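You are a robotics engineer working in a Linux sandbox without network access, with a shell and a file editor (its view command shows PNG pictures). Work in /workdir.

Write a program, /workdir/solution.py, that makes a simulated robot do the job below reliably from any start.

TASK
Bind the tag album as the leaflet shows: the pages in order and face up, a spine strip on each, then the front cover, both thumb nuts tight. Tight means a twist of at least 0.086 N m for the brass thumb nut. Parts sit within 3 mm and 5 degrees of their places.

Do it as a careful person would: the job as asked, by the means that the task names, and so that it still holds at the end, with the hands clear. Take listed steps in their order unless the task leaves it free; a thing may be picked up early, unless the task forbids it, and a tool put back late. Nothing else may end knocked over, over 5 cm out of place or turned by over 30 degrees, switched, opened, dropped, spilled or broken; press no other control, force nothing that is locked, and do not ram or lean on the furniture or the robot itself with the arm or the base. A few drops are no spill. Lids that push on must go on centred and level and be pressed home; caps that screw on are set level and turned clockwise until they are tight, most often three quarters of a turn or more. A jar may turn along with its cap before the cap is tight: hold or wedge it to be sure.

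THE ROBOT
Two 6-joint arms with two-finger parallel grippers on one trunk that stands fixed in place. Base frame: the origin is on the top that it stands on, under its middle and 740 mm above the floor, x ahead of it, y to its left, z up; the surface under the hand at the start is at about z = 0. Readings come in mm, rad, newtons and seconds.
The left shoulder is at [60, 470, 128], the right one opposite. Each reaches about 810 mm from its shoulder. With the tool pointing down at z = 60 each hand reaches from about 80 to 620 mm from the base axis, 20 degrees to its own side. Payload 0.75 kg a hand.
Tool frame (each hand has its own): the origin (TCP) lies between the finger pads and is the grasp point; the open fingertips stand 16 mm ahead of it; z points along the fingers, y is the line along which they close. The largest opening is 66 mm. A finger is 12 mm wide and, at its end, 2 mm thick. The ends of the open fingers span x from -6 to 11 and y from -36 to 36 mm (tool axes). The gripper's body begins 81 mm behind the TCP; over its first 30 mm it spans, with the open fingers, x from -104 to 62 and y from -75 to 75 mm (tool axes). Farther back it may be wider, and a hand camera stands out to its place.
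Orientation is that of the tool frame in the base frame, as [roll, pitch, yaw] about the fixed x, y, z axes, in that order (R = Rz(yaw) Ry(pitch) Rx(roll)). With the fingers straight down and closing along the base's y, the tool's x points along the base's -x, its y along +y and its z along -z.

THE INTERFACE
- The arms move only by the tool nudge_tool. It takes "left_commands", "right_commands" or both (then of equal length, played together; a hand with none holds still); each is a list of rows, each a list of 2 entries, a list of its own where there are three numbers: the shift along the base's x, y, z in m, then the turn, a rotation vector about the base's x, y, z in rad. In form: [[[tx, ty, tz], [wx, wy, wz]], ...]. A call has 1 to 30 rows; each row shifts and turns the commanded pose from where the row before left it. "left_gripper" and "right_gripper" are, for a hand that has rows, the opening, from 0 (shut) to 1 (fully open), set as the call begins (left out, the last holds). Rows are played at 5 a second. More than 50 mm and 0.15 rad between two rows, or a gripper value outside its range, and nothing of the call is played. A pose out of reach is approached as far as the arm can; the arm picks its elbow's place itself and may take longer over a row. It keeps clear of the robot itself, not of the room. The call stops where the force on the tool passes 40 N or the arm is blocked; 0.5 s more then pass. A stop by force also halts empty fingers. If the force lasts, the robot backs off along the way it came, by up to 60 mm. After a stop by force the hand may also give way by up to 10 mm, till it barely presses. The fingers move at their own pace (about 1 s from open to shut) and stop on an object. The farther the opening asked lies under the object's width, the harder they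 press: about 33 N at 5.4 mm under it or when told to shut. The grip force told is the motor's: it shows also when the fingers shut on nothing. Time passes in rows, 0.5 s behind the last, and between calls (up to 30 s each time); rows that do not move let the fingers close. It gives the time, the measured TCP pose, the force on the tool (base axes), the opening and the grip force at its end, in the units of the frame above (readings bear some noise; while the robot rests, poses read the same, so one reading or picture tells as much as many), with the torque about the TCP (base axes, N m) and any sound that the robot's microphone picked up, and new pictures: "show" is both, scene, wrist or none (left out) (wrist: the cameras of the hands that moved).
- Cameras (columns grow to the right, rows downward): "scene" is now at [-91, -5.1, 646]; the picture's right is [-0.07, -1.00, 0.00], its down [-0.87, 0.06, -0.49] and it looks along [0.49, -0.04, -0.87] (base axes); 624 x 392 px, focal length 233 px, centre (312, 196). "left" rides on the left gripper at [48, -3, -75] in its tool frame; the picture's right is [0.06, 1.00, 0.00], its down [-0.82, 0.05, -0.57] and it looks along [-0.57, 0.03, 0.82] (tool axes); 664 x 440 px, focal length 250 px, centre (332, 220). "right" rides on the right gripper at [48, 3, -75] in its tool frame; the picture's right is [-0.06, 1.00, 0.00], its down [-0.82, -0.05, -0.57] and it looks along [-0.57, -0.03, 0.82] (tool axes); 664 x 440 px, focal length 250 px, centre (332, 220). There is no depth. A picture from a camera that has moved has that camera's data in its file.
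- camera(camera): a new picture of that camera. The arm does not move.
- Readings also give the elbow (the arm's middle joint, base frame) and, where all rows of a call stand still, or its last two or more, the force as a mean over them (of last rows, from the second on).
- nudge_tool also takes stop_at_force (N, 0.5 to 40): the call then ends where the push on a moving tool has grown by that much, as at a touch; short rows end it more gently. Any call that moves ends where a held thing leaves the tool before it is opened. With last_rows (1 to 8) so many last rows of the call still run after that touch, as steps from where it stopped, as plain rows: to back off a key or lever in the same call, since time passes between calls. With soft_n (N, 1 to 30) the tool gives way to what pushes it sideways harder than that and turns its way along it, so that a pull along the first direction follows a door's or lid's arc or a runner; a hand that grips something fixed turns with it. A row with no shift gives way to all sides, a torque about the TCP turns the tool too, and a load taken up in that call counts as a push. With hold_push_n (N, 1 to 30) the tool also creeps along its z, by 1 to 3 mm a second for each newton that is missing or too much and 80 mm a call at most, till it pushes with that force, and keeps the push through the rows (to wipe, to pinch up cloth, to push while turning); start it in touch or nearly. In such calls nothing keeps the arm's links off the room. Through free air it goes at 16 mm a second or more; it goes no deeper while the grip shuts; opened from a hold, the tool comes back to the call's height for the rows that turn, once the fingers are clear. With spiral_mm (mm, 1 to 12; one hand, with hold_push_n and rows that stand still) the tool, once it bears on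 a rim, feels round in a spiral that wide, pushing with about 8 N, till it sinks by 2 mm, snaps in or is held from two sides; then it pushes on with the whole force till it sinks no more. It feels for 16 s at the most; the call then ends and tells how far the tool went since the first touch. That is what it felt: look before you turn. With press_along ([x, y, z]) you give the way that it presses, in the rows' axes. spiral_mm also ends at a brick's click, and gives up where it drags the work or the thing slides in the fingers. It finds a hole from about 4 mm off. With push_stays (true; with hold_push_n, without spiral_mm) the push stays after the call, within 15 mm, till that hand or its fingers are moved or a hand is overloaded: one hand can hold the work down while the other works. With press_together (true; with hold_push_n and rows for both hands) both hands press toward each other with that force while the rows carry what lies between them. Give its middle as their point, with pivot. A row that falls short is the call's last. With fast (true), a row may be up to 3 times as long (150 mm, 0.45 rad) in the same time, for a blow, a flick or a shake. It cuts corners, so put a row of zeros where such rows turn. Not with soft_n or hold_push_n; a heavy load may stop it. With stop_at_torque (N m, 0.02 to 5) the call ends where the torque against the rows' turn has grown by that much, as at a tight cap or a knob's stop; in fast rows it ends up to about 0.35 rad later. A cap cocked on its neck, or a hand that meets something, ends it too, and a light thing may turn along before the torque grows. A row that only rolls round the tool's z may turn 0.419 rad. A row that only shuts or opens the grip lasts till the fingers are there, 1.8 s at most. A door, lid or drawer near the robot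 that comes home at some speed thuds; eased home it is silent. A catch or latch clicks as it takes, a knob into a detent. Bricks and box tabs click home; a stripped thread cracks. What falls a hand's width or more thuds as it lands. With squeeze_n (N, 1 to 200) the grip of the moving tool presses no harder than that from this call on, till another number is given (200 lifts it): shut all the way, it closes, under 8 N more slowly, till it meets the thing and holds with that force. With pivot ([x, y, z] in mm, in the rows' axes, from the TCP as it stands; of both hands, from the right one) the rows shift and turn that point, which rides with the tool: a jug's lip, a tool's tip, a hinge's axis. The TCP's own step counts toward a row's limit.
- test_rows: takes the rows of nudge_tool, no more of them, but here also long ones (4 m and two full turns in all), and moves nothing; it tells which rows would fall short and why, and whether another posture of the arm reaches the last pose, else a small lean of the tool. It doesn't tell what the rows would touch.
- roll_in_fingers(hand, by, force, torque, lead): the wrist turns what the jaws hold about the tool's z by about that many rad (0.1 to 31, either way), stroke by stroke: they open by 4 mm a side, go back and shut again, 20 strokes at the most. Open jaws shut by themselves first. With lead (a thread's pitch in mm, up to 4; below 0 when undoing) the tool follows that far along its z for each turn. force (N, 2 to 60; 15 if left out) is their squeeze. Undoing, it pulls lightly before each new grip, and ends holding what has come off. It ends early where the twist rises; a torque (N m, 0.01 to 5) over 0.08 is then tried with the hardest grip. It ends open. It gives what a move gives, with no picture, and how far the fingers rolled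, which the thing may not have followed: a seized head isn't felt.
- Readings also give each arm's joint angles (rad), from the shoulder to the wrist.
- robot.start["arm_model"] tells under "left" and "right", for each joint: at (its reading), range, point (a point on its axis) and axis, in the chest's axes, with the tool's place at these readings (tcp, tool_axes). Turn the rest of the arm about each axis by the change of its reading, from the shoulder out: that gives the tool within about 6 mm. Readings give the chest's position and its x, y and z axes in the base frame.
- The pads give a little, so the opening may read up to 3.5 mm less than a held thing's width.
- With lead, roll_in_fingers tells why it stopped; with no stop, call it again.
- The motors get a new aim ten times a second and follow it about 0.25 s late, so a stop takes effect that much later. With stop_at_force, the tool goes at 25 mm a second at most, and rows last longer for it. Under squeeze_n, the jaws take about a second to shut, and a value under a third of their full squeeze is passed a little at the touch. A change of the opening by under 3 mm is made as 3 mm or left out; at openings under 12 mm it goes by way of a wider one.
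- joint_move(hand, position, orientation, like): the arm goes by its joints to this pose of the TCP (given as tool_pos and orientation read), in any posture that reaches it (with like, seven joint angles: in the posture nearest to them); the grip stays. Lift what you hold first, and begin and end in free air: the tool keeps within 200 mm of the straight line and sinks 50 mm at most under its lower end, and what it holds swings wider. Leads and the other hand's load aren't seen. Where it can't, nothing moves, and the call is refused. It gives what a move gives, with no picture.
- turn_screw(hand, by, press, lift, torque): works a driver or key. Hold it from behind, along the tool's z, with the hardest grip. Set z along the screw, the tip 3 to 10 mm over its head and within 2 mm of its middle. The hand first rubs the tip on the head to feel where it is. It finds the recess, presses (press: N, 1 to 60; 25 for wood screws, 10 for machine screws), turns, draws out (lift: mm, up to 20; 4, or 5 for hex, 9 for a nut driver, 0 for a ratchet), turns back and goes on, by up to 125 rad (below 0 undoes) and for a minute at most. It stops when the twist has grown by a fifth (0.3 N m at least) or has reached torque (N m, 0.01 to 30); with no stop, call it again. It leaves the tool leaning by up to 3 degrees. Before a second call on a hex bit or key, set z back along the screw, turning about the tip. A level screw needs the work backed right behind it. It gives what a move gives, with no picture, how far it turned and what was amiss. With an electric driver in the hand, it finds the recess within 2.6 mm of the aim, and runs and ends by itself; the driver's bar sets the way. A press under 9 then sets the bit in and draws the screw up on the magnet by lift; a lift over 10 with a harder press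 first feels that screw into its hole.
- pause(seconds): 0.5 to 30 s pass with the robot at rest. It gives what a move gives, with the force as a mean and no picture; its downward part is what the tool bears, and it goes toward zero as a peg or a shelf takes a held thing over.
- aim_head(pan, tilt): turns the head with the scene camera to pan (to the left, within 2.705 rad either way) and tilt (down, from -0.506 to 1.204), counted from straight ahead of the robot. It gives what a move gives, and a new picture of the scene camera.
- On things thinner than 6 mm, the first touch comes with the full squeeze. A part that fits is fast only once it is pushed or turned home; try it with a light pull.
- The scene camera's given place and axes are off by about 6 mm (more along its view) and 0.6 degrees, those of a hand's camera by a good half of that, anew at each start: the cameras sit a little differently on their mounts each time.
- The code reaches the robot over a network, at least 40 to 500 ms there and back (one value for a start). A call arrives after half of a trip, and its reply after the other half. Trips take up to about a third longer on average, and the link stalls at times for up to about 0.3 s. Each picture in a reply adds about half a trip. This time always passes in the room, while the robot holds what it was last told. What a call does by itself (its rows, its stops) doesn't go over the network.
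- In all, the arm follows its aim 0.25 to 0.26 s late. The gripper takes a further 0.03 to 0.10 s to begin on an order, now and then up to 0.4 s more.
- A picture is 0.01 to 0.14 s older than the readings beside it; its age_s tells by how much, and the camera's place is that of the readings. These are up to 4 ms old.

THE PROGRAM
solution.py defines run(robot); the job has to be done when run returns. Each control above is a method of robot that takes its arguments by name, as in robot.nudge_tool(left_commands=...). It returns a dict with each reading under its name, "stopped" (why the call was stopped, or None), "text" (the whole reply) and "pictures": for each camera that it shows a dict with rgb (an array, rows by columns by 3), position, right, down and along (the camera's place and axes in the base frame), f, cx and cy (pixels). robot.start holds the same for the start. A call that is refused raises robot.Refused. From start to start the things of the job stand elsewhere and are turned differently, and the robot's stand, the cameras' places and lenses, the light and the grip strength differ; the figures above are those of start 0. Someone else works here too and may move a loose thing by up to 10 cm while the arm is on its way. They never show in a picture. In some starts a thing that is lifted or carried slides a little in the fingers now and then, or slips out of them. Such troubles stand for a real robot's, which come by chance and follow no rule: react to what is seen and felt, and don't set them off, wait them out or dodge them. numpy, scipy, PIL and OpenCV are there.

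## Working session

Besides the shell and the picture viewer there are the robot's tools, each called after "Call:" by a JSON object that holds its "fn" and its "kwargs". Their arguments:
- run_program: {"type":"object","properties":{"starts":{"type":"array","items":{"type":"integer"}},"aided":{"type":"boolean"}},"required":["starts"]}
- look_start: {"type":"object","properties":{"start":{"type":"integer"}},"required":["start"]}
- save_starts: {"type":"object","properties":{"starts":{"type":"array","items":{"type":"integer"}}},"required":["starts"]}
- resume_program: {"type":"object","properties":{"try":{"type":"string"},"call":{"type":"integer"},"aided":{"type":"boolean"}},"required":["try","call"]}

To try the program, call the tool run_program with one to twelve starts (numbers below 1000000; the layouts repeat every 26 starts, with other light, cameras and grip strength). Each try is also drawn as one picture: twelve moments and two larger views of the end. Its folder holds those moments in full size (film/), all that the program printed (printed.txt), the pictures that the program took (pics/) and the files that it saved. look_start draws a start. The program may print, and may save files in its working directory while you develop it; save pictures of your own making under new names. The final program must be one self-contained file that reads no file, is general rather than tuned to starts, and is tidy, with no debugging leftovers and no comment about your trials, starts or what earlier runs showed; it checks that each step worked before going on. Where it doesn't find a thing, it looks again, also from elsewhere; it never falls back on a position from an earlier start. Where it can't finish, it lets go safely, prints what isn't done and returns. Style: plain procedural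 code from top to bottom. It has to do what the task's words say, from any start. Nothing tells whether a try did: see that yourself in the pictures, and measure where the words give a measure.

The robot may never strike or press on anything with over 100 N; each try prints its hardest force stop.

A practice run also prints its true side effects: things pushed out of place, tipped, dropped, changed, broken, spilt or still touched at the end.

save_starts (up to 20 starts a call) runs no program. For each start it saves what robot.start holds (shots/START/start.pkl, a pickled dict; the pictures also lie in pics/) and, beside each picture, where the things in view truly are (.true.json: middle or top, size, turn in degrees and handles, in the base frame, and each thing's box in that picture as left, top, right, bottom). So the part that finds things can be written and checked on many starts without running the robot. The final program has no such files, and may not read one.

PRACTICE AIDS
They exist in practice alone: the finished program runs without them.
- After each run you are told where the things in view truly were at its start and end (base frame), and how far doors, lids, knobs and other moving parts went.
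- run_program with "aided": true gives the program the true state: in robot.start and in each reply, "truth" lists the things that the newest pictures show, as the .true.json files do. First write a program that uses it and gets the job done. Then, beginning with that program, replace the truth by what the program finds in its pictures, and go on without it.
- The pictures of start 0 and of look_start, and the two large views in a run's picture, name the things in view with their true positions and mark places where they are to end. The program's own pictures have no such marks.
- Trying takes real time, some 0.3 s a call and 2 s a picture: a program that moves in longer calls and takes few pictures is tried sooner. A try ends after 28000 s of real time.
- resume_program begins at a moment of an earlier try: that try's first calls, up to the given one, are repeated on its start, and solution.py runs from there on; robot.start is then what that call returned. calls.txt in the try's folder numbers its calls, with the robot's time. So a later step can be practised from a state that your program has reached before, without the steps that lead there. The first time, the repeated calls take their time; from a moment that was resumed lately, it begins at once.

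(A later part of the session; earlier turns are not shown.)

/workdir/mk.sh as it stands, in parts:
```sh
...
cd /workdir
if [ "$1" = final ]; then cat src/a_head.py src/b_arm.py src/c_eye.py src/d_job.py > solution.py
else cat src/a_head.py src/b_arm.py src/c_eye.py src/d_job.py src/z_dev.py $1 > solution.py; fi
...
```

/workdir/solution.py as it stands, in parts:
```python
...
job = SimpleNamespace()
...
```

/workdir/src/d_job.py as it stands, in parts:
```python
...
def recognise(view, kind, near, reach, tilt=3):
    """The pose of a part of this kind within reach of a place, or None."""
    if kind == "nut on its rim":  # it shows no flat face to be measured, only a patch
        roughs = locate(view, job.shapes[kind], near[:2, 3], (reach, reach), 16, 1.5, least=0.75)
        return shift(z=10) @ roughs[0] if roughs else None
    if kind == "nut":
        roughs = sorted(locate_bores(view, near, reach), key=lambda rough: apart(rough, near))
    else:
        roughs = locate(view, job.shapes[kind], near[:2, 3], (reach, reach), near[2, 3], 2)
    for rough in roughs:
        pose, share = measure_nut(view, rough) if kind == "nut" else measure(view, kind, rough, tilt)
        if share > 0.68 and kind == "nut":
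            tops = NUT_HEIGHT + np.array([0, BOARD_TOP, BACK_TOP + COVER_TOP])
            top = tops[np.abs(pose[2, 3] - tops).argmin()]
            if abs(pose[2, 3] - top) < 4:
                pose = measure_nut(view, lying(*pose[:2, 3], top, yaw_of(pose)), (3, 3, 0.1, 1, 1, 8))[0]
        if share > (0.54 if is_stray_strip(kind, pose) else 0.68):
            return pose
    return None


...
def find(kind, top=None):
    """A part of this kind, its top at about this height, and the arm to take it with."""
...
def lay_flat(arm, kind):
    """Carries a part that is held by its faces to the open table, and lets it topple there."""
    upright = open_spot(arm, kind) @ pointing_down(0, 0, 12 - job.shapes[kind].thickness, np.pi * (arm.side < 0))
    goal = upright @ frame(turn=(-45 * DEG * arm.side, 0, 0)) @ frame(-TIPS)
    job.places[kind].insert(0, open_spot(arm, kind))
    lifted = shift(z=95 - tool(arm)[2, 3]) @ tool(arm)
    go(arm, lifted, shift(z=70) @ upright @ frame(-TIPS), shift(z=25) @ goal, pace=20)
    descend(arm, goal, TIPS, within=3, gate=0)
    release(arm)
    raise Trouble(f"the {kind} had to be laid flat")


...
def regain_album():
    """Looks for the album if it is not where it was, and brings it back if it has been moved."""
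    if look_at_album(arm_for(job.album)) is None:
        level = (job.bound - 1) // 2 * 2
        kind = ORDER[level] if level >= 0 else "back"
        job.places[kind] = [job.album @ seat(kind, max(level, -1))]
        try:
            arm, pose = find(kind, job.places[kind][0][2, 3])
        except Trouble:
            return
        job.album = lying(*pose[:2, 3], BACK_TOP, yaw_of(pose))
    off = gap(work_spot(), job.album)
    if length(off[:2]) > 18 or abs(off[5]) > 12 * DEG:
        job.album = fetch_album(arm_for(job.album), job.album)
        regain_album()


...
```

Call:
{"fn": "resume_program", "kwargs": {"try": "runs/063_start21", "call": 331, "aided": true}}

```text
start 21: the program ran to its end; ended at 805 s after 74 calls; force stops 0; side effects: none; picture: runs/065_start21/film.png
truly, at the start (base frame, mm): album back with two posts middle [354.0, -115.0, 23.0], turned -73.0 degrees; black spine strip middle [282.0, -450.0, 16.0], turned -90.0 degrees; teal tag page middle [383.0, 94.0, 17.0], turned -92.0 degrees; black spine strip middle [324.0, -450.0, 16.0], turned -90.0 degrees; cream tag page middle [303.0, 258.0, 17.0], turned -92.0 degrees; black spine strip middle [366.0, -450.0, 16.0], turned -90.0 degrees; red tag page middle [389.0, 254.0, 17.0], turned -92.0 degrees; black spine strip middle [408.0, -450.0, 16.0], turned -90.0 degrees; blue tag page middle [297.0, 98.0, 17.0], turned -92.0 degrees; album front cover middle [388.0, -290.0, 16.0], turned -90.0 degrees; brass thumb nut middle [297.0, -258.0, 13.0], turned -90.0 degrees; brass thumb nut middle [297.0, -322.0, 13.0], turned -90.0 degrees; tag page board middle [343.0, 176.0, 7.0], turned -92.0 degrees; album parts board middle [345.0, -370.0, 7.0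], turned -90.0 degrees; tag album leaflet middle [615.0, -175.0, 133.0], turned -91.0 degrees
truly, at the end (base frame, mm): album back with two posts middle [149.0, 10.0, 23.0], turned -92.0 degrees; black spine strip middle [166.0, 10.0, 14.0], turned -92.0 degrees; teal tag page middle [148.0, 11.0, 12.0], turned -92.0 degrees; black spine strip middle [324.0, -450.0, 16.0], turned -90.0 degrees; cream tag page middle [302.0, 258.0, 17.0], turned -92.0 degrees; black spine strip middle [366.0, -450.0, 16.0], turned -90.0 degrees; red tag page middle [388.0, 255.0, 17.0], turned -92.0 degrees; black spine strip middle [408.0, -450.0, 16.0], turned -90.0 degrees; blue tag page middle [296.0, 98.0, 17.0], turned -92.0 degrees; album front cover middle [388.0, -290.0, 16.0], turned -90.0 degrees; brass thumb nut middle [297.0, -258.0, 13.0], turned -90.0 degrees; brass thumb nut middle [297.0, -322.0, 13.0], turned -90.0 degrees; rumpled yellow t-shirt middle [290.0, 474.0, 28.0], its own corners (two of the hem, then the upper outer ends) [[227.0, 492.0, 2.0], [256.0, 405.0, 2.0], [286.0, 378.0, 1.0], [246.0, 556.0, 1.0]], the middle of its top edge [389.0, 453.0, 2.0], 20% lying open; tag page board middle [342.0, 176.0, 7.0], turned -92.0 degrees; pad of kraft card middle [645.0, 470.0, 9.0], turned -83.0 degrees; album parts board middle [345.0, -370.0, 7.0], turned -90.0 degrees
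trying again: the strip had to be laid better
```

```bash
cd /workdir; python3 - <<'E'
s=open('src/d_job.py').read()
s=s.replace('''    if kind == "nut":
        arm, pose = find("nut on its rim")''','''    if kind == "nut":  # it may have fallen and not lie flat
        arm, pose = find("nut on its rim")''')
s=s.replace('''    """Carries a part that is held by its faces to the open table, and lets it topple there."""''','''    """Lets a part that is held by its faces topple on the open table, where it has to be found anew."""''')
open('src/d_job.py','w').write(s)
E
./mk.sh final; rm -rf src_065; cp -r src src_065; cp solution.py final_065.py; awk 'length>120{print FNR": "length}' solution.py; python3 - <<'E'
import ast,builtins,re
src=open('/workdir/solution.py').read();t=ast.parse(src)
top=set()
for n in t.body:
    if isinstance(n,(ast.FunctionDef,ast.ClassDef)): top.add(n.name)
    elif isinstance(n,ast.Assign): top|={x.id for x in ast.walk(n) if isinstance(x,ast.Name) and isinstance(x.ctx,ast.Store)}
    elif isinstance(n,(ast.Import,ast.ImportFrom)): top|={a.asname or a.name for a in n.names}
used={x.id for x in ast.walk(t) if isinstance(x,ast.Name) and isinstance(x.ctx,ast.Load)}
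print('unused',top-used)
for f in t.body:
    if isinstance(f,ast.FunctionDef):
        st={x.id for x in ast.walk(f) if isinstance(x,ast.Name) and isinstance(x.ctx,ast.Store)}
        args={a.arg for x in ast.walk(f) if isinstance(x,ast.arguments) for a in x.args+[y for y in (x.vararg,x.kwarg) if y]}
        inner={x.name for x in ast.walk(f) if isinstance(x,(ast.FunctionDef,ast.ExceptHandler)) and x.name}
        ld={x.id for x in ast.walk(f) if isinstance(x,ast.Name) and isinstance(x.ctx,ast.Load)}
        und=ld-st-args-inner-top-set(dir(builtins))
        if und or (st|args)-ld-{'_'}: print(f.name,'undefined',und,'unused',(st|args)-ld-{'_'})
print(re.findall(r'open\(|truth|pickle|start ?\d',src))
E
grep -n "#" solution.py | grep -v "# ----" | cut -c1-150 | sed 's/^\([0-9]*\):.*#/\1 #/'
```

```text
unused {'run'}
go undefined {'pace'} unused set()
sweep undefined set() unused {'kind'}
check_camera undefined set() unused {'eye'}
regain_album undefined set() unused {'arm'}
[]
17 # The robot
19 # how far each joint trails its aim
27 # degrees
29 # a shut finger's outline as the hand's camera sees it
31 # The album, as the leaflet shows it
43 # how far a nut slips onto its post before the thread takes
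44 # how far it is then screwed down to the cover
46 # N m: well over the 0.086 asked for, because the wrist feels a twist only roughly
48 # Bounds of log(red / green), log(blue / green), their sum and log(green), each less that of the table
499 # it is much like the table, but brighter than what lies round it
501 # from afar it is small enough to be told from its rim, also in a shadow
608 # it glares, so only the rim of its top face is to be trusted
659 # a white spot with no brass round it is no post
719 # only its posts tell which way round it lies, and that it is not the cover
723 # it may have fallen, and lie at another height or lean on something
748 # it shows no flat face to be measured, only a patch
874 # it may have fallen and not lie flat
955 # with the hand leaning towards the shoulder
959 # beside a part that lies aslant, the lower finger meets the table early
964 # higher up, a finger stands on something beside it
965 # the jaws have stood it on its edge
973 # the jaws have centred the part and turned it along them
1065 # the height of its middle
1129 # the wrist may be at the end of its roll
1296 # once the thread has caught, the album hangs on the nut
1301 # the nut stood on the post's end and has felt its height
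1391 # between this yaw and 125 degrees less the hands clear each other
```

```bash
cd /workdir; python3 - <<'E'
s=open('src/d_job.py').read()
s=s.replace("            arm, pose = find(kind, job.places[kind][0][2, 3])","            pose = find(kind, job.places[kind][0][2, 3])[1]")
open('src/d_job.py','w').write(s)
E
./mk.sh final; cp src/d_job.py src_065/; cp solution.py final_065.py; md5sum solution.py
```

```text
5c77a4b44eb2d94d064c61905e69cdb4  solution.py
```

Call:
{"fn": "run_program", "kwargs": {"starts": [104,105,106,107]}}

```text
start 104: the program ran to its end; ended at 1715 s after 980 calls; force stops 0; side effects: none; picture: runs/066_start104/film.png
truly, at the start (base frame, mm): album back with two posts middle [374.0, -112.0, 23.0], turned 113.0 degrees; black spine strip middle [282.0, -450.0, 16.0], turned -90.0 degrees; teal tag page middle [373.0, 73.0, 17.0], turned -100.0 degrees; black spine strip middle [324.0, -450.0, 16.0], turned -90.0 degrees; cream tag page middle [316.0, 246.0, 17.0], turned -100.0 degrees; black spine strip middle [366.0, -450.0, 16.0], turned -90.0 degrees; red tag page middle [400.0, 231.0, 17.0], turned -100.0 degrees; black spine strip middle [408.0, -450.0, 16.0], turned -90.0 degrees; blue tag page middle [288.0, 88.0, 17.0], turned -100.0 degrees; album front cover middle [388.0, -290.0, 16.0], turned -90.0 degrees; brass thumb nut middle [297.0, -258.0, 13.0], turned -90.0 degrees; brass thumb nut middle [297.0, -322.0, 13.0], turned -90.0 degrees; tag page board middle [344.0, 159.0, 7.0], turned -100.0 degrees; album parts board middle [345.0, -370.0, 7.0], turned -90.0 degrees; tag album leaflet middle [610.0, -159.0, 133.0], turned -92.0 degrees; napkin middle [300.0, -653.0, 20.0], its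 own corners [[291.0, -565.0, 1.0], [277.0, -635.0, 6.0], [290.0, -757.0, 1.0], [381.0, -594.0, 1.0]], 24% lying open
truly, at the end (base frame, mm): album back with two posts middle [158.0, 5.0, 23.0], turned -91.0 degrees; teal tag page middle [158.0, 4.0, 12.0], turned -92.0 degrees; cream tag page middle [158.0, 4.0, 18.0], turned -91.0 degrees; red tag page middle [158.0, 4.0, 24.0], turned -91.0 degrees; blue tag page middle [158.0, 4.0, 30.0], turned -92.0 degrees; album front cover middle [158.0, 4.0, 35.0], turned -91.0 degrees; brass thumb nut middle [174.0, -38.0, 43.0], turned 129.0 degrees; brass thumb nut middle [176.0, 46.0, 43.0], turned 127.0 degrees; rumpled yellow t-shirt middle [290.0, 474.0, 28.0], its own corners (two of the hem, then the upper outer ends) [[227.0, 492.0, 2.0], [256.0, 405.0, 2.0], [286.0, 378.0, 1.0], [246.0, 556.0, 1.0]], the middle of its top edge [389.0, 453.0, 2.0], 20% lying open; album parts board middle [345.0, -370.0, 7.0], turned -90.0 degrees; napkin middle [300.0, -653.0, 20.0], its own corners [[291.0, -565.0, 1.0], [277.0, -635.0, 6.0], [290.0, -757.0, 1.0], [381.0, -594.0, 1.0]], 24% lying open; tag page board middle [344.0, 159.0, 7.0], turned -100.0 degrees; red ribbon reel middle [625.0, -550.0, 12.0], turned -90.0 degrees; pad of kraft card middle [645.0, 470.0, 9.0], turned -83.0 degrees; tag album leaflet middle [610.0, -159.0, 133.0], turned -92.0 degrees
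The album is bound and both nuts are tight.

start 105: the program ran to its end; ended at 1591 s after 931 calls; force stops 0; side effects: none; picture: runs/066_start105/film.png
truly, at the start (base frame, mm): album back with two posts middle [353.0, -18.0, 23.0], turned -30.0 degrees; black spine strip middle [282.0, -354.0, 16.0], turned -87.0 degrees; teal tag page middle [386.0, 195.0, 17.0], turned -98.0 degrees; black spine strip middle [324.0, -352.0, 16.0], turned -87.0 degrees; cream tag page middle [325.0, 366.0, 17.0], turned -98.0 degrees; black spine strip middle [366.0, -349.0, 16.0], turned -87.0 degrees; red tag page middle [410.0, 353.0, 17.0], turned -98.0 degrees; black spine strip middle [408.0, -347.0, 16.0], turned -87.0 degrees; blue tag page middle [301.0, 208.0, 17.0], turned -98.0 degrees; album front cover middle [379.0, -188.0, 16.0], turned -87.0 degrees; brass thumb nut middle [286.0, -162.0, 13.0], turned -87.0 degrees; brass thumb nut middle [273.0, -206.0, 13.0], turned 3.0 degrees; album parts board middle [341.0, -271.0, 7.0], turned -87.0 degrees; tag page board middle [355.0, 281.0, 7.0], turned -98.0 degrees; tag album leaflet middle [591.0, 55.0, 133.0], turned -93.0 degrees; napkin middle [300.0, -553.0, 20.0], its own corners [[291.0, -465.0, 1.0], [278.0, -535.0, 6.0], [290.0, -657.0, 1.0], [381.0, -493.0, 1.0]], 24% lying open
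truly, at the end (base frame, mm): album back with two posts middle [157.0, 6.0, 23.0], turned -88.0 degrees; teal tag page middle [158.0, 6.0, 12.0], turned -88.0 degrees; cream tag page middle [157.0, 7.0, 18.0], turned -88.0 degrees; red tag page middle [158.0, 6.0, 24.0], turned -88.0 degrees; blue tag page middle [157.0, 6.0, 30.0], turned -88.0 degrees; album front cover middle [158.0, 7.0, 35.0], turned -88.0 degrees; brass thumb nut middle [173.0, 49.0, 43.0], turned 147.0 degrees; brass thumb nut middle [176.0, -35.0, 43.0], turned -96.0 degrees; napkin middle [300.0, -553.0, 20.0], its own corners [[291.0, -465.0, 1.0], [278.0, -535.0, 6.0], [290.0, -657.0, 1.0], [381.0, -493.0, 1.0]], 24% lying open; rumpled yellow t-shirt middle [290.0, 574.0, 28.0], its own corners (two of the hem, then the upper outer ends) [[227.0, 592.0, 2.0], [255.0, 505.0, 2.0], [286.0, 478.0, 1.0], [246.0, 656.0, 1.0]], the middle of its top edge [389.0, 553.0, 2.0], 20% lying open; album parts board middle [341.0, -271.0, 7.0], turned -87.0 degrees; tag page board middle [355.0, 281.0, 7.0], turned -98.0 degrees; red ribbon reel middle [625.0, -450.0, 12.0], turned -90.0 degrees; pad of kraft card middle [645.0, 570.0, 9.0], turned -83.0 degrees; cone of jute string middle [695.0, -610.0, 61.0], turned 90.0 degrees; teal ribbon reel middle [715.0, -500.0, 12.0], turned -90.0 degrees
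The album is bound and both nuts are tight.

start 106: the program ran to its end; ended at 1815 s after 986 calls; force stops 0; side effects: none; picture: runs/066_start106/film.png
truly, at the start (base frame, mm): album back with two posts middle [355.0, 61.0, 23.0], turned 18.0 degrees; black spine strip middle [282.0, -350.0, 16.0], turned -90.0 degrees; teal tag page middle [390.0, 205.0, 17.0], turned -88.0 degrees; black spine strip middle [324.0, -350.0, 16.0], turned -90.0 degrees; cream tag page middle [298.0, 362.0, 17.0], turned -88.0 degrees; black spine strip middle [366.0, -350.0, 16.0], turned -90.0 degrees; red tag page middle [384.0, 365.0, 17.0], turned -88.0 degrees; black spine strip middle [408.0, -350.0, 16.0], turned -90.0 degrees; blue tag page middle [304.0, 202.0, 17.0], turned -88.0 degrees; album front cover middle [388.0, -190.0, 16.0], turned -90.0 degrees; brass thumb nut middle [297.0, -158.0, 13.0], turned -90.0 degrees; brass thumb nut middle [297.0, -222.0, 13.0], turned -90.0 degrees; album parts board middle [345.0, -270.0, 7.0], turned -90.0 degrees; tag album leaflet middle [593.0, 65.0, 133.0], turned -83.0 degrees; tag page board middle [344.0, 283.0, 7.0], turned -88.0 degrees
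truly, at the end (base frame, mm): album back with two posts middle [162.0, 3.0, 23.0], turned -92.0 degrees; teal tag page middle [162.0, 3.0, 12.0], turned -91.0 degrees; cream tag page middle [161.0, 3.0, 18.0], turned -92.0 degrees; red tag page middle [161.0, 3.0, 24.0], turned -92.0 degrees; blue tag page middle [161.0, 3.0, 30.0], turned -92.0 degrees; album front cover middle [162.0, 4.0, 35.0], turned -92.0 degrees; brass thumb nut middle [180.0, 45.0, 43.0], turned 109.0 degrees; brass thumb nut middle [177.0, -39.0, 43.0], turned 139.0 degrees; napkin middle [300.0, -553.0, 20.0], its own corners [[291.0, -465.0, 1.0], [277.0, -535.0, 6.0], [290.0, -657.0, 1.0], [381.0, -494.0, 1.0]], 24% lying open; rumpled yellow t-shirt middle [290.0, 574.0, 28.0], its own corners (two of the hem, then the upper outer ends) [[227.0, 592.0, 2.0], [256.0, 505.0, 2.0], [286.0, 478.0, 1.0], [246.0, 656.0, 1.0]], the middle of its top edge [389.0, 553.0, 2.0], 20% lying open; tag page board middle [342.0, 283.0, 7.0], turned -88.0 degrees; album parts board middle [345.0, -270.0, 7.0], turned -90.0 degrees; red ribbon reel middle [625.0, -450.0, 12.0], turned -90.0 degrees; pad of kraft card middle [645.0, 570.0, 9.0], turned -83.0 degrees; cone of jute string middle [695.0, -610.0, 61.0], turned 90.0 degrees
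trying again: the album's end is not where it was
The album is bound and both nuts are tight.

start 107: the program ran to its end; ended at 2004 s after 965 calls; force stops 0; side effects: none; picture: runs/066_start107/film.png
truly, at the start (base frame, mm): album back with two posts middle [347.0, -69.0, 23.0], turned 34.0 degrees; black spine strip middle [281.0, -449.0, 16.0], turned -90.0 degrees; teal tag page middle [388.0, 90.0, 17.0], turned -90.0 degrees; black spine strip middle [323.0, -448.0, 16.0], turned -90.0 degrees; cream tag page middle [302.0, 250.0, 17.0], turned -90.0 degrees; black spine strip middle [365.0, -448.0, 16.0], turned -90.0 degrees; red tag page middle [388.0, 250.0, 17.0], turned -90.0 degrees; black spine strip middle [407.0, -448.0, 16.0], turned -90.0 degrees; blue tag page middle [302.0, 90.0, 17.0], turned -90.0 degrees; album front cover middle [386.0, -288.0, 16.0], turned -90.0 degrees; brass thumb nut middle [295.0, -256.0, 13.0], turned -90.0 degrees; brass thumb nut middle [295.0, -320.0, 13.0], turned -90.0 degrees; tag page board middle [345.0, 170.0, 7.0], turned -90.0 degrees; album parts board middle [344.0, -368.0, 7.0], turned -90.0 degrees; tag album leaflet middle [602.0, -108.0, 133.0], turned -99.0 degrees
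truly, at the end (base frame, mm): album back with two posts middle [142.0, -8.0, 23.0], turned -86.0 degrees; teal tag page middle [142.0, -9.0, 12.0], turned -85.0 degrees; cream tag page middle [142.0, -7.0, 18.0], turned -86.0 degrees; red tag page middle [142.0, -8.0, 24.0], turned -86.0 degrees; blue tag page middle [143.0, -8.0, 30.0], turned -86.0 degrees; album front cover middle [143.0, -7.0, 35.0], turned -86.0 degrees; brass thumb nut middle [162.0, -49.0, 43.0], turned 178.0 degrees; brass thumb nut middle [156.0, 35.0, 43.0], turned -91.0 degrees; rumpled yellow t-shirt middle [290.0, 474.0, 28.0], its own corners (two of the hem, then the upper outer ends) [[227.0, 492.0, 2.0], [256.0, 405.0, 2.0], [286.0, 378.0, 1.0], [246.0, 556.0, 1.0]], the middle of its top edge [389.0, 453.0, 2.0], 20% lying open; album parts board middle [344.0, -368.0, 7.0], turned -90.0 degrees; napkin middle [300.0, -653.0, 20.0], its own corners [[291.0, -565.0, 1.0], [277.0, -635.0, 6.0], [290.0, -757.0, 1.0], [381.0, -594.0, 1.0]], 24% lying open; tag page board middle [345.0, 170.0, 7.0], turned -90.0 degrees; red ribbon reel middle [625.0, -550.0, 12.0], turned -90.0 degrees; pad of kraft card middle [645.0, 470.0, 9.0], turned -83.0 degrees
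The album is bound and both nuts are tight.
```

```bash
cd /workdir && md5sum solution.py final_065.py && wc -l solution.py && ls runs | tail -5
```

```text
5c77a4b44eb2d94d064c61905e69cdb4  solution.py
5c77a4b44eb2d94d064c61905e69cdb4  final_065.py
1458 solution.py
065_start21
066_start104
066_start105
066_start106
066_start107
```

Call:
{"fn": "run_program", "kwargs": {"starts": [108,111,112,114]}}

```text
start 108: the program ran to its end; ended at 1859 s after 1037 calls; force stops 0; side effects: none; picture: runs/067_start108/film.png
truly, at the start (base frame, mm): album back with two posts middle [303.0, -141.0, 23.0], turned -31.0 degrees; black spine strip middle [282.0, -450.0, 16.0], turned -90.0 degrees; teal tag page middle [384.0, 105.0, 17.0], turned -92.0 degrees; black spine strip middle [324.0, -450.0, 16.0], turned -90.0 degrees; cream tag page middle [303.0, 268.0, 17.0], turned -92.0 degrees; black spine strip middle [366.0, -450.0, 16.0], turned -90.0 degrees; red tag page middle [389.0, 265.0, 17.0], turned -92.0 degrees; black spine strip middle [408.0, -450.0, 16.0], turned -90.0 degrees; blue tag page middle [298.0, 108.0, 17.0], turned -92.0 degrees; album front cover middle [388.0, -290.0, 16.0], turned -90.0 degrees; brass thumb nut middle [297.0, -274.0, 13.0], turned 139.0 degrees; brass thumb nut middle [297.0, -322.0, 13.0], turned -90.0 degrees; rumpled yellow t-shirt middle [290.0, 474.0, 28.0], its own corners (two of the hem, then the upper outer ends) [[227.0, 492.0, 2.0], [256.0, 405.0, 2.0], [286.0, 378.0, 1.0], [246.0, 556.0, 1.0]], the middle of its top edge [389.0, 453.0, 2.0], 20% lying open; album parts board middle [345.0, -370.0, 7.0], turned -90.0 degrees; pad of kraft card middle [645.0, 470.0, 9.0], turned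 -83.0 degrees; napkin middle [300.0, -653.0, 20.0], its own corners [[291.0, -565.0, 1.0], [278.0, -635.0, 6.0], [290.0, -757.0, 1.0], [381.0, -593.0, 1.0]], 24% lying open
truly, at the end (base frame, mm): album back with two posts middle [163.0, 2.0, 23.0], turned -89.0 degrees; teal tag page middle [163.0, 1.0, 12.0], turned -89.0 degrees; cream tag page middle [162.0, 1.0, 18.0], turned -89.0 degrees; red tag page middle [163.0, 1.0, 24.0], turned -89.0 degrees; blue tag page middle [163.0, 1.0, 30.0], turned -89.0 degrees; album front cover middle [164.0, 2.0, 35.0], turned -89.0 degrees; brass thumb nut middle [179.0, 44.0, 43.0], turned -20.0 degrees; brass thumb nut middle [181.0, -40.0, 43.0], turned 130.0 degrees; rumpled yellow t-shirt middle [290.0, 474.0, 28.0], its own corners (two of the hem, then the upper outer ends) [[227.0, 492.0, 2.0], [256.0, 405.0, 2.0], [286.0, 378.0, 1.0], [246.0, 556.0, 1.0]], the middle of its top edge [389.0, 453.0, 2.0], 20% lying open; album parts board middle [346.0, -370.0, 7.0], turned -90.0 degrees; napkin middle [300.0, -653.0, 20.0], its own corners [[291.0, -565.0, 1.0], [278.0, -635.0, 6.0], [290.0, -757.0, 1.0], [381.0, -593.0, 1.0]], 24% lying open; tag page board middle [343.0, 187.0, 7.0], turned -92.0 degrees; red ribbon reel middle [625.0, -550.0, 12.0], turned -90.0 degrees; pad of kraft card middle [645.0, 470.0, 9.0], turned -83.0 degrees
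trying again: the posts are not where they were
trying again: the posts are not where they were
The album is bound and both nuts are tight.

start 111: the program ran to its end; ended at 1799 s after 991 calls; force stops 0; side effects: none; picture: runs/067_start111/film.png
truly, at the start (base frame, mm): album back with two posts middle [320.0, 139.0, 23.0], turned 157.0 degrees; black spine strip middle [270.0, -254.0, 16.0], turned -91.0 degrees; teal tag page middle [388.0, 290.0, 17.0], turned -90.0 degrees; black spine strip middle [312.0, -255.0, 16.0], turned -91.0 degrees; cream tag page middle [302.0, 450.0, 17.0], turned -90.0 degrees; black spine strip middle [354.0, -255.0, 16.0], turned -91.0 degrees; red tag page middle [388.0, 450.0, 17.0], turned -90.0 degrees; black spine strip middle [396.0, -256.0, 16.0], turned -91.0 degrees; blue tag page middle [302.0, 290.0, 17.0], turned -90.0 degrees; album front cover middle [378.0, -96.0, 16.0], turned -91.0 degrees; brass thumb nut middle [288.0, -62.0, 13.0], turned -91.0 degrees; brass thumb nut middle [284.0, -137.0, 13.0], turned -24.0 degrees; album parts board middle [334.0, -175.0, 7.0], turned -91.0 degrees; tag page board middle [345.0, 370.0, 7.0], turned -90.0 degrees; tag album leaflet middle [616.0, 165.0, 133.0], turned -96.0 degrees
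truly, at the end (base frame, mm): album back with two posts middle [143.0, 7.0, 23.0], turned -93.0 degrees; teal tag page middle [143.0, 8.0, 12.0], turned -93.0 degrees; cream tag page middle [143.0, 7.0, 18.0], turned -93.0 degrees; red tag page middle [143.0, 7.0, 24.0], turned -93.0 degrees; blue tag page middle [143.0, 7.0, 30.0], turned -93.0 degrees; album front cover middle [143.0, 7.0, 35.0], turned -93.0 degrees; brass thumb nut middle [157.0, -36.0, 43.0], turned 101.0 degrees; brass thumb nut middle [162.0, 48.0, 43.0], turned 107.0 degrees; napkin middle [300.0, -453.0, 20.0], its own corners [[291.0, -365.0, 1.0], [277.0, -435.0, 6.0], [290.0, -557.0, 1.0], [381.0, -394.0, 1.0]], 24% lying open; tag page board middle [345.0, 370.0, 7.0], turned -90.0 degrees; rumpled yellow t-shirt middle [290.0, 674.0, 28.0], its own corners (two of the hem, then the upper outer ends) [[227.0, 692.0, 2.0], [256.0, 605.0, 2.0], [286.0, 578.0, 1.0], [246.0, 756.0, 1.0]], the middle of its top edge [389.0, 653.0, 2.0], 20% lying open; album parts board middle [334.0, -175.0, 7.0], turned -91.0 degrees; red ribbon reel middle [625.0, -350.0, 12.0], turned -90.0 degrees; cone of jute string middle [695.0, -510.0, 61.0], turned 90.0 degrees; pad of kraft card middle [645.0, 670.0, 9.0], turned -83.0 degrees
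trying again: the nut is not between the fingers
The album is bound and both nuts are tight.

start 112: the program ran to its end; ended at 1991 s after 1032 calls; force stops 0; side effects: none; picture: runs/067_start112/film.png
truly, at the start (base frame, mm): album back with two posts middle [365.0, -38.0, 23.0], turned 146.0 degrees; black spine strip middle [282.0, -400.0, 16.0], turned -90.0 degrees; teal tag page middle [383.0, 148.0, 17.0], turned -93.0 degrees; black spine strip middle [324.0, -400.0, 16.0], turned -90.0 degrees; cream tag page middle [306.0, 313.0, 17.0], turned -93.0 degrees; black spine strip middle [366.0, -400.0, 16.0], turned -90.0 degrees; red tag page middle [392.0, 308.0, 17.0], turned -93.0 degrees; black spine strip middle [408.0, -400.0, 16.0], turned -90.0 degrees; blue tag page middle [297.0, 153.0, 17.0], turned -93.0 degrees; album front cover middle [388.0, -240.0, 16.0], turned -90.0 degrees; brass thumb nut middle [297.0, -208.0, 13.0], turned -90.0 degrees; brass thumb nut middle [297.0, -272.0, 13.0], turned -90.0 degrees; tag page board middle [344.0, 230.0, 7.0], turned -93.0 degrees; tag album leaflet middle [622.0, -67.0, 133.0], turned -93.0 degrees; album parts board middle [345.0, -320.0, 7.0], turned -90.0 degrees
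truly, at the end (base frame, mm): album back with two posts middle [158.0, 4.0, 23.0], turned -88.0 degrees; teal tag page middle [158.0, 4.0, 12.0], turned -88.0 degrees; cream tag page middle [158.0, 4.0, 18.0], turned -88.0 degrees; red tag page middle [159.0, 4.0, 24.0], turned -88.0 degrees; blue tag page middle [158.0, 5.0, 30.0], turned -89.0 degrees; album front cover middle [159.0, 5.0, 35.0], turned -88.0 degrees; brass thumb nut middle [174.0, 47.0, 43.0], turned 129.0 degrees; brass thumb nut middle [177.0, -37.0, 43.0], turned -109.0 degrees; rumpled yellow t-shirt middle [290.0, 524.0, 28.0], its own corners (two of the hem, then the upper outer ends) [[227.0, 542.0, 2.0], [256.0, 455.0, 2.0], [286.0, 428.0, 1.0], [246.0, 606.0, 1.0]], the middle of its top edge [389.0, 503.0, 2.0], 20% lying open; napkin middle [300.0, -603.0, 20.0], its own corners [[291.0, -515.0, 1.0], [277.0, -585.0, 6.0], [290.0, -707.0, 1.0], [381.0, -544.0, 1.0]], 24% lying open; album parts board middle [345.0, -320.0, 7.0], turned -90.0 degrees; tag page board middle [344.0, 231.0, 7.0], turned -93.0 degrees; red ribbon reel middle [625.0, -500.0, 12.0], turned -90.0 degrees; pad of kraft card middle [645.0, 520.0, 9.0], turned -83.0 degrees
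trying again: the post is not where it was
The album is bound and both nuts are tight.

start 114: the program ran to its end; ended at 1664 s after 975 calls; force stops 0; side effects: none; picture: runs/067_start114/film.png
truly, at the start (base frame, mm): album back with two posts middle [268.0, 45.0, 23.0], turned -118.0 degrees; black spine strip middle [232.0, -300.0, 16.0], turned -90.0 degrees; teal tag page middle [340.0, 247.0, 17.0], turned -94.0 degrees; black spine strip middle [274.0, -300.0, 16.0], turned -90.0 degrees; cream tag page middle [264.0, 412.0, 17.0], turned -94.0 degrees; black spine strip middle [316.0, -300.0, 16.0], turned -90.0 degrees; red tag page middle [350.0, 406.0, 17.0], turned -94.0 degrees; black spine strip middle [358.0, -300.0, 16.0], turned -90.0 degrees; blue tag page middle [254.0, 252.0, 17.0], turned -94.0 degrees; album front cover middle [338.0, -140.0, 16.0], turned -90.0 degrees; brass thumb nut middle [250.0, -122.0, 13.0], turned 93.0 degrees; brass thumb nut middle [247.0, -172.0, 13.0], turned -90.0 degrees; album parts board middle [295.0, -220.0, 7.0], turned -90.0 degrees; tag album leaflet middle [535.0, -13.0, 133.0], turned -91.0 degrees; tag page board middle [302.0, 329.0, 7.0], turned -94.0 degrees; red ribbon reel middle [575.0, -400.0, 12.0], turned -90.0 degrees
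truly, at the end (base frame, mm): album back with two posts middle [166.0, -2.0, 23.0], turned -92.0 degrees; teal tag page middle [166.0, -3.0, 12.0], turned -92.0 degrees; cream tag page middle [166.0, -2.0, 18.0], turned -92.0 degrees; red tag page middle [166.0, -2.0, 24.0], turned -92.0 degrees; blue tag page middle [166.0, -2.0, 30.0], turned -92.0 degrees; album front cover middle [166.0, -2.0, 35.0], turned -92.0 degrees; brass thumb nut middle [181.0, -45.0, 43.0], turned 93.0 degrees; brass thumb nut middle [184.0, 39.0, 43.0], turned -102.0 degrees; napkin middle [250.0, -503.0, 20.0], its own corners [[241.0, -415.0, 1.0], [227.0, -485.0, 6.0], [240.0, -607.0, 1.0], [331.0, -444.0, 1.0]], 24% lying open; tag page board middle [302.0, 329.0, 7.0], turned -94.0 degrees; rumpled yellow t-shirt middle [240.0, 624.0, 28.0], its own corners (two of the hem, then the upper outer ends) [[177.0, 642.0, 2.0], [206.0, 555.0, 2.0], [236.0, 528.0, 1.0], [196.0, 706.0, 1.0]], the middle of its top edge [339.0, 603.0, 2.0], 20% lying open; album parts board middle [295.0, -220.0, 7.0], turned -90.0 degrees; red ribbon reel middle [575.0, -400.0, 12.0], turned -90.0 degrees; pad of kraft card middle [595.0, 620.0, 9.0], turned -83.0 degrees; cone of jute string middle [645.0, -560.0, 61.0], turned 90.0 degrees; teal ribbon reel middle [665.0, -450.0, 12.0], turned -90.0 degrees
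The album is bound and both nuts are tight.
```

View /workdir/runs/067_start108/film.png

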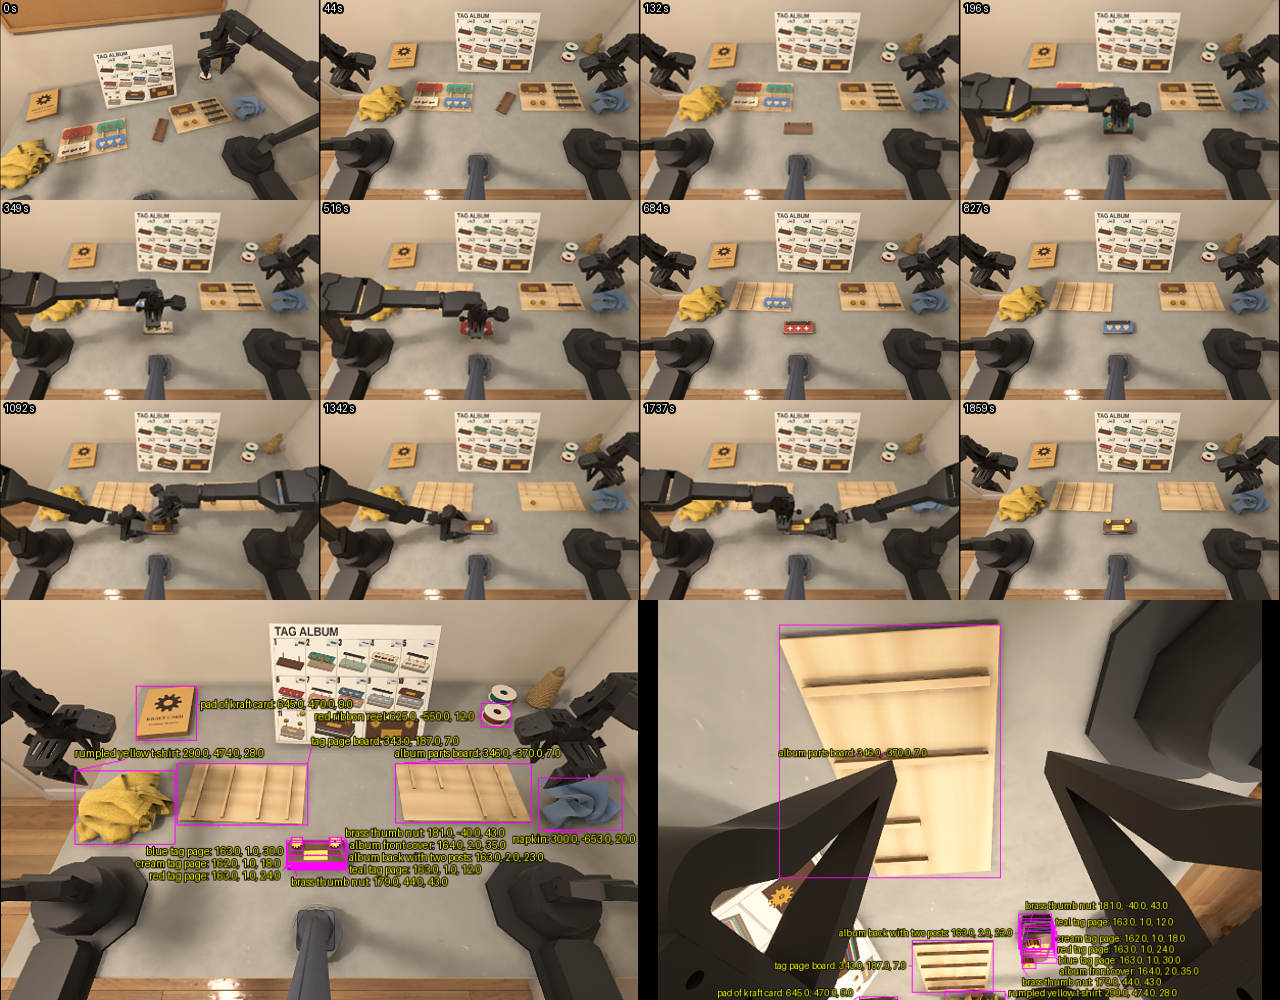

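```bash
cd /workdir && for s in 108 111 112 114; do echo == $s; cat runs/067_start$s/printed.txt; grep -ci thud runs/067_start$s/calls.txt; done; head -5 runs/067_start108/calls.txt; ls runs/067_start108
```

```text
== 108
trying again: the posts are not where they were
trying again: the posts are not where they were
The album is bound and both nuts are tight.
0
== 111
trying again: the nut is not between the fingers
The album is bound and both nuts are tight.
0
== 112
trying again: the post is not where it was
The album is bound and both nuts are tight.
0
== 114
The album is bound and both nuts are tight.
0
1 1.3 s aim_head
2 2.2 s joint_move
3 8.1 s nudge_tool
4 8.9 s joint_move
5 15.6 s nudge_tool
calls.txt
film
film.png
pics
printed.txt
solution.py
```

Call:
{"fn": "run_program", "kwargs": {"starts": [115,117,118,119]}}

```text
start 115: the program ran to its end; ended at 1786 s after 983 calls; force stops 0; side effects: none; picture: runs/068_start115/film.png
truly, at the start (base frame, mm): album back with two posts middle [311.0, 13.0, 23.0], turned -159.0 degrees; black spine strip middle [234.0, -303.0, 16.0], turned -85.0 degrees; teal tag page middle [340.0, 229.0, 17.0], turned -92.0 degrees; black spine strip middle [275.0, -299.0, 16.0], turned -85.0 degrees; cream tag page middle [259.0, 392.0, 17.0], turned -92.0 degrees; black spine strip middle [317.0, -295.0, 16.0], turned -85.0 degrees; red tag page middle [345.0, 389.0, 17.0], turned -92.0 degrees; black spine strip middle [359.0, -291.0, 16.0], turned -85.0 degrees; blue tag page middle [254.0, 232.0, 17.0], turned -92.0 degrees; album front cover middle [324.0, -134.0, 16.0], turned -85.0 degrees; brass thumb nut middle [231.0, -110.0, 13.0], turned -85.0 degrees; brass thumb nut middle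 [237.0, -174.0, 13.0], turned -85.0 degrees; album parts board middle [289.0, -217.0, 7.0], turned -85.0 degrees; tag album leaflet middle [558.0, 71.0, 133.0], turned -102.0 degrees; tag page board middle [299.0, 310.0, 7.0], turned -92.0 degrees; red ribbon reel middle [575.0, -400.0, 12.0], turned -90.0 degrees
truly, at the end (base frame, mm): album back with two posts middle [161.0, -2.0, 23.0], turned -92.0 degrees; teal tag page middle [160.0, -2.0, 12.0], turned -92.0 degrees; cream tag page middle [161.0, -2.0, 18.0], turned -92.0 degrees; red tag page middle [160.0, -2.0, 24.0], turned -93.0 degrees; blue tag page middle [161.0, -2.0, 30.0], turned -92.0 degrees; album front cover middle [161.0, -2.0, 35.0], turned -92.0 degrees; brass thumb nut middle [179.0, 40.0, 43.0], turned 123.0 degrees; brass thumb nut middle [176.0, -44.0, 43.0], turned 161.0 degrees; napkin middle [250.0, -503.0, 20.0], its own corners [[241.0, -415.0, 1.0], [227.0, -485.0, 6.0], [240.0, -607.0, 1.0], [331.0, -444.0, 1.0]], 24% lying open; rumpled yellow t-shirt middle [240.0, 624.0, 28.0], its own corners (two of the hem, then the upper outer ends) [[177.0, 642.0, 2.0], [206.0, 555.0, 2.0], [236.0, 528.0, 1.0], [196.0, 706.0, 1.0]], the middle of its top edge [339.0, 603.0, 2.0], 20% lying open; tag page board middle [299.0, 310.0, 7.0], turned -92.0 degrees; album parts board middle [289.0, -217.0, 7.0], turned -85.0 degrees; red ribbon reel middle [575.0, -400.0, 12.0], turned -90.0 degrees; pad of kraft card middle [595.0, 620.0, 9.0], turned -83.0 degrees; cone of jute string middle [645.0, -560.0, 61.0], turned 90.0 degrees; teal ribbon reel middle [665.0, -450.0, 12.0], turned -90.0 degrees
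The album is bound and both nuts are tight.

start 117: the program ran to its end; ended at 1733 s after 995 calls; force stops 0; side effects: none; picture: runs/068_start117/film.png
truly, at the start (base frame, mm): album back with two posts middle [272.0, 114.0, 23.0], turned -20.0 degrees; black spine strip middle [231.0, -231.0, 16.0], turned -93.0 degrees; teal tag page middle [338.0, 290.0, 17.0], turned -90.0 degrees; black spine strip middle [273.0, -234.0, 16.0], turned -93.0 degrees; cream tag page middle [252.0, 450.0, 17.0], turned -90.0 degrees; black spine strip middle [315.0, -236.0, 16.0], turned -93.0 degrees; red tag page middle [338.0, 450.0, 17.0], turned -90.0 degrees; black spine strip middle [357.0, -239.0, 16.0], turned -93.0 degrees; blue tag page middle [252.0, 290.0, 17.0], turned -90.0 degrees; album front cover middle [346.0, -78.0, 16.0], turned -93.0 degrees; brass thumb nut middle [261.0, -60.0, 13.0], turned 5.0 degrees; brass thumb nut middle [254.0, -104.0, 13.0], turned -93.0 degrees; album parts board middle [299.0, -155.0, 7.0], turned -93.0 degrees; tag album leaflet middle [556.0, 43.0, 133.0], turned -94.0 degrees; tag page board middle [295.0, 370.0, 7.0], turned -90.0 degrees; red ribbon reel middle [575.0, -350.0, 12.0], turned -90.0 degrees
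truly, at the end (base frame, mm): album back with two posts middle [145.0, 6.0, 23.0], turned -89.0 degrees; teal tag page middle [145.0, 6.0, 12.0], turned -89.0 degrees; cream tag page middle [144.0, 6.0, 18.0], turned -88.0 degrees; red tag page middle [144.0, 5.0, 24.0], turned -88.0 degrees; blue tag page middle [144.0, 6.0, 30.0], turned -88.0 degrees; album front cover middle [145.0, 6.0, 35.0], turned -88.0 degrees; brass thumb nut middle [161.0, 48.0, 43.0], turned -131.0 degrees; brass thumb nut middle [162.0, -36.0, 43.0], turned -104.0 degrees; napkin middle [250.0, -453.0, 20.0], its own corners [[241.0, -365.0, 1.0], [227.0, -435.0, 6.0], [240.0, -557.0, 1.0], [331.0, -394.0, 1.0]], 24% lying open; tag page board middle [295.0, 370.0, 7.0], turned -90.0 degrees; rumpled yellow t-shirt middle [240.0, 674.0, 28.0], its own corners (two of the hem, then the upper outer ends) [[177.0, 692.0, 2.0], [206.0, 605.0, 2.0], [236.0, 578.0, 1.0], [196.0, 756.0, 1.0]], the middle of its top edge [339.0, 653.0, 2.0], 20% lying open; red ribbon reel middle [575.0, -350.0, 12.0], turned -90.0 degrees; album parts board middle [298.0, -155.0, 7.0], turned -93.0 degrees; cone of jute string middle [645.0, -510.0, 61.0], turned 90.0 degrees; pad of kraft card middle [595.0, 670.0, 9.0], turned -83.0 degrees; teal ribbon reel middle [665.0, -400.0, 12.0], turned -90.0 degrees
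The album is bound and both nuts are tight.

start 118: the program ran to its end; ended at 2183 s after 1114 calls; force stops 0; side effects: none; picture: runs/068_start118/film.png
truly, at the start (base frame, mm): album back with two posts middle [346.0, -69.0, 23.0], turned 10.0 degrees; black spine strip middle [282.0, -400.0, 16.0], turned -90.0 degrees; teal tag page middle [388.0, 116.0, 17.0], turned -91.0 degrees; black spine strip middle [324.0, -400.0, 16.0], turned -90.0 degrees; cream tag page middle [304.0, 277.0, 17.0], turned -91.0 degrees; black spine strip middle [366.0, -400.0, 16.0], turned -90.0 degrees; red tag page middle [390.0, 276.0, 17.0], turned -91.0 degrees; black spine strip middle [408.0, -400.0, 16.0], turned -90.0 degrees; blue tag page middle [302.0, 117.0, 17.0], turned -91.0 degrees; album front cover middle [388.0, -240.0, 16.0], turned -90.0 degrees; brass thumb nut middle [290.0, -216.0, 13.0], turned -4.0 degrees; brass thumb nut middle [297.0, -272.0, 13.0], turned -90.0 degrees; album parts board middle [345.0, -320.0, 7.0], turned -90.0 degrees; tag page board middle [346.0, 197.0, 7.0], turned -91.0 degrees; tag album leaflet middle [628.0, -13.0, 133.0], turned -92.0 degrees; napkin middle [300.0, -603.0, 20.0], its own corners [[291.0, -515.0, 1.0], [277.0, -585.0, 6.0], [290.0, -707.0, 1.0], [381.0, -544.0, 1.0]], 24% lying open
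truly, at the end (base frame, mm): album back with two posts middle [155.0, 7.0, 23.0], turned -90.0 degrees; teal tag page middle [155.0, 8.0, 12.0], turned -91.0 degrees; cream tag page middle [155.0, 7.0, 18.0], turned -90.0 degrees; red tag page middle [155.0, 7.0, 24.0], turned -90.0 degrees; blue tag page middle [155.0, 7.0, 30.0], turned -90.0 degrees; album front cover middle [156.0, 7.0, 35.0], turned -90.0 degrees; brass thumb nut middle [172.0, -35.0, 43.0], turned -30.0 degrees; brass thumb nut middle [172.0, 49.0, 43.0], turned 133.0 degrees; rumpled yellow t-shirt middle [290.0, 524.0, 28.0], its own corners (two of the hem, then the upper outer ends) [[227.0, 542.0, 2.0], [256.0, 455.0, 2.0], [286.0, 428.0, 1.0], [246.0, 606.0, 1.0]], the middle of its top edge [389.0, 503.0, 2.0], 20% lying open; napkin middle [300.0, -603.0, 20.0], its own corners [[291.0, -515.0, 1.0], [277.0, -585.0, 6.0], [290.0, -707.0, 1.0], [381.0, -544.0, 1.0]], 24% lying open; album parts board middle [345.0, -320.0, 7.0], turned -90.0 degrees; tag page board middle [346.0, 197.0, 7.0], turned -91.0 degrees; red ribbon reel middle [625.0, -500.0, 12.0], turned -90.0 degrees; pad of kraft card middle [645.0, 520.0, 9.0], turned -83.0 degrees
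trying again: the strip had to be laid better
The album is bound and both nuts are tight.

start 119: the program ran to its end; ended at 1809 s after 1026 calls; force stops 0; side effects: none; picture: runs/068_start119/film.png
truly, at the start (base frame, mm): album back with two posts middle [305.0, 57.0, 23.0], turned 3.0 degrees; black spine strip middle [281.0, -364.0, 16.0], turned -90.0 degrees; teal tag page middle [389.0, 184.0, 17.0], turned -96.0 degrees; black spine strip middle [323.0, -364.0, 16.0], turned -90.0 degrees; cream tag page middle [322.0, 353.0, 17.0], turned -96.0 degrees; black spine strip middle [365.0, -364.0, 16.0], turned -90.0 degrees; red tag page middle [407.0, 343.0, 17.0], turned -96.0 degrees; black spine strip middle [407.0, -364.0, 16.0], turned -90.0 degrees; blue tag page middle [304.0, 194.0, 17.0], turned -96.0 degrees; album front cover middle [388.0, -204.0, 16.0], turned -90.0 degrees; brass thumb nut middle [297.0, -172.0, 13.0], turned -90.0 degrees; brass thumb nut middle [311.0, -242.0, 13.0], turned -95.0 degrees; album parts board middle [344.0, -284.0, 7.0], turned -90.0 degrees; tag page board middle [355.0, 269.0, 7.0], turned -96.0 degrees; tag album leaflet middle [603.0, 1.0, 133.0], turned -91.0 degrees; napkin middle [300.0, -553.0, 20.0], its own corners [[291.0, -465.0, 1.0], [277.0, -535.0, 6.0], [290.0, -657.0, 1.0], [381.0, -494.0, 1.0]], 24% lying open
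truly, at the end (base frame, mm): album back with two posts middle [153.0, -5.0, 23.0], turned -91.0 degrees; teal tag page middle [153.0, -5.0, 12.0], turned -91.0 degrees; cream tag page middle [153.0, -5.0, 18.0], turned -91.0 degrees; red tag page middle [153.0, -5.0, 24.0], turned -90.0 degrees; blue tag page middle [153.0, -4.0, 30.0], turned -91.0 degrees; album front cover middle [154.0, -4.0, 35.0], turned -91.0 degrees; brass thumb nut middle [171.0, 37.0, 43.0], turned 88.0 degrees; brass thumb nut middle [170.0, -47.0, 43.0], turned 110.0 degrees; napkin middle [300.0, -553.0, 20.0], its own corners [[291.0, -465.0, 1.0], [277.0, -535.0, 6.0], [290.0, -657.0, 1.0], [381.0, -494.0, 1.0]], 24% lying open; rumpled yellow t-shirt middle [290.0, 574.0, 28.0], its own corners (two of the hem, then the upper outer ends) [[227.0, 592.0, 2.0], [256.0, 505.0, 2.0], [286.0, 478.0, 1.0], [246.0, 656.0, 1.0]], the middle of its top edge [389.0, 553.0, 2.0], 20% lying open; album parts board middle [344.0, -284.0, 7.0], turned -90.0 degrees; tag page board middle [355.0, 269.0, 7.0], turned -96.0 degrees; red ribbon reel middle [625.0, -450.0, 12.0], turned -90.0 degrees; pad of kraft card middle [645.0, 570.0, 9.0], turned -83.0 degrees; cone of jute string middle [695.0, -610.0, 61.0], turned 90.0 degrees
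The album is bound and both nuts are tight.
```

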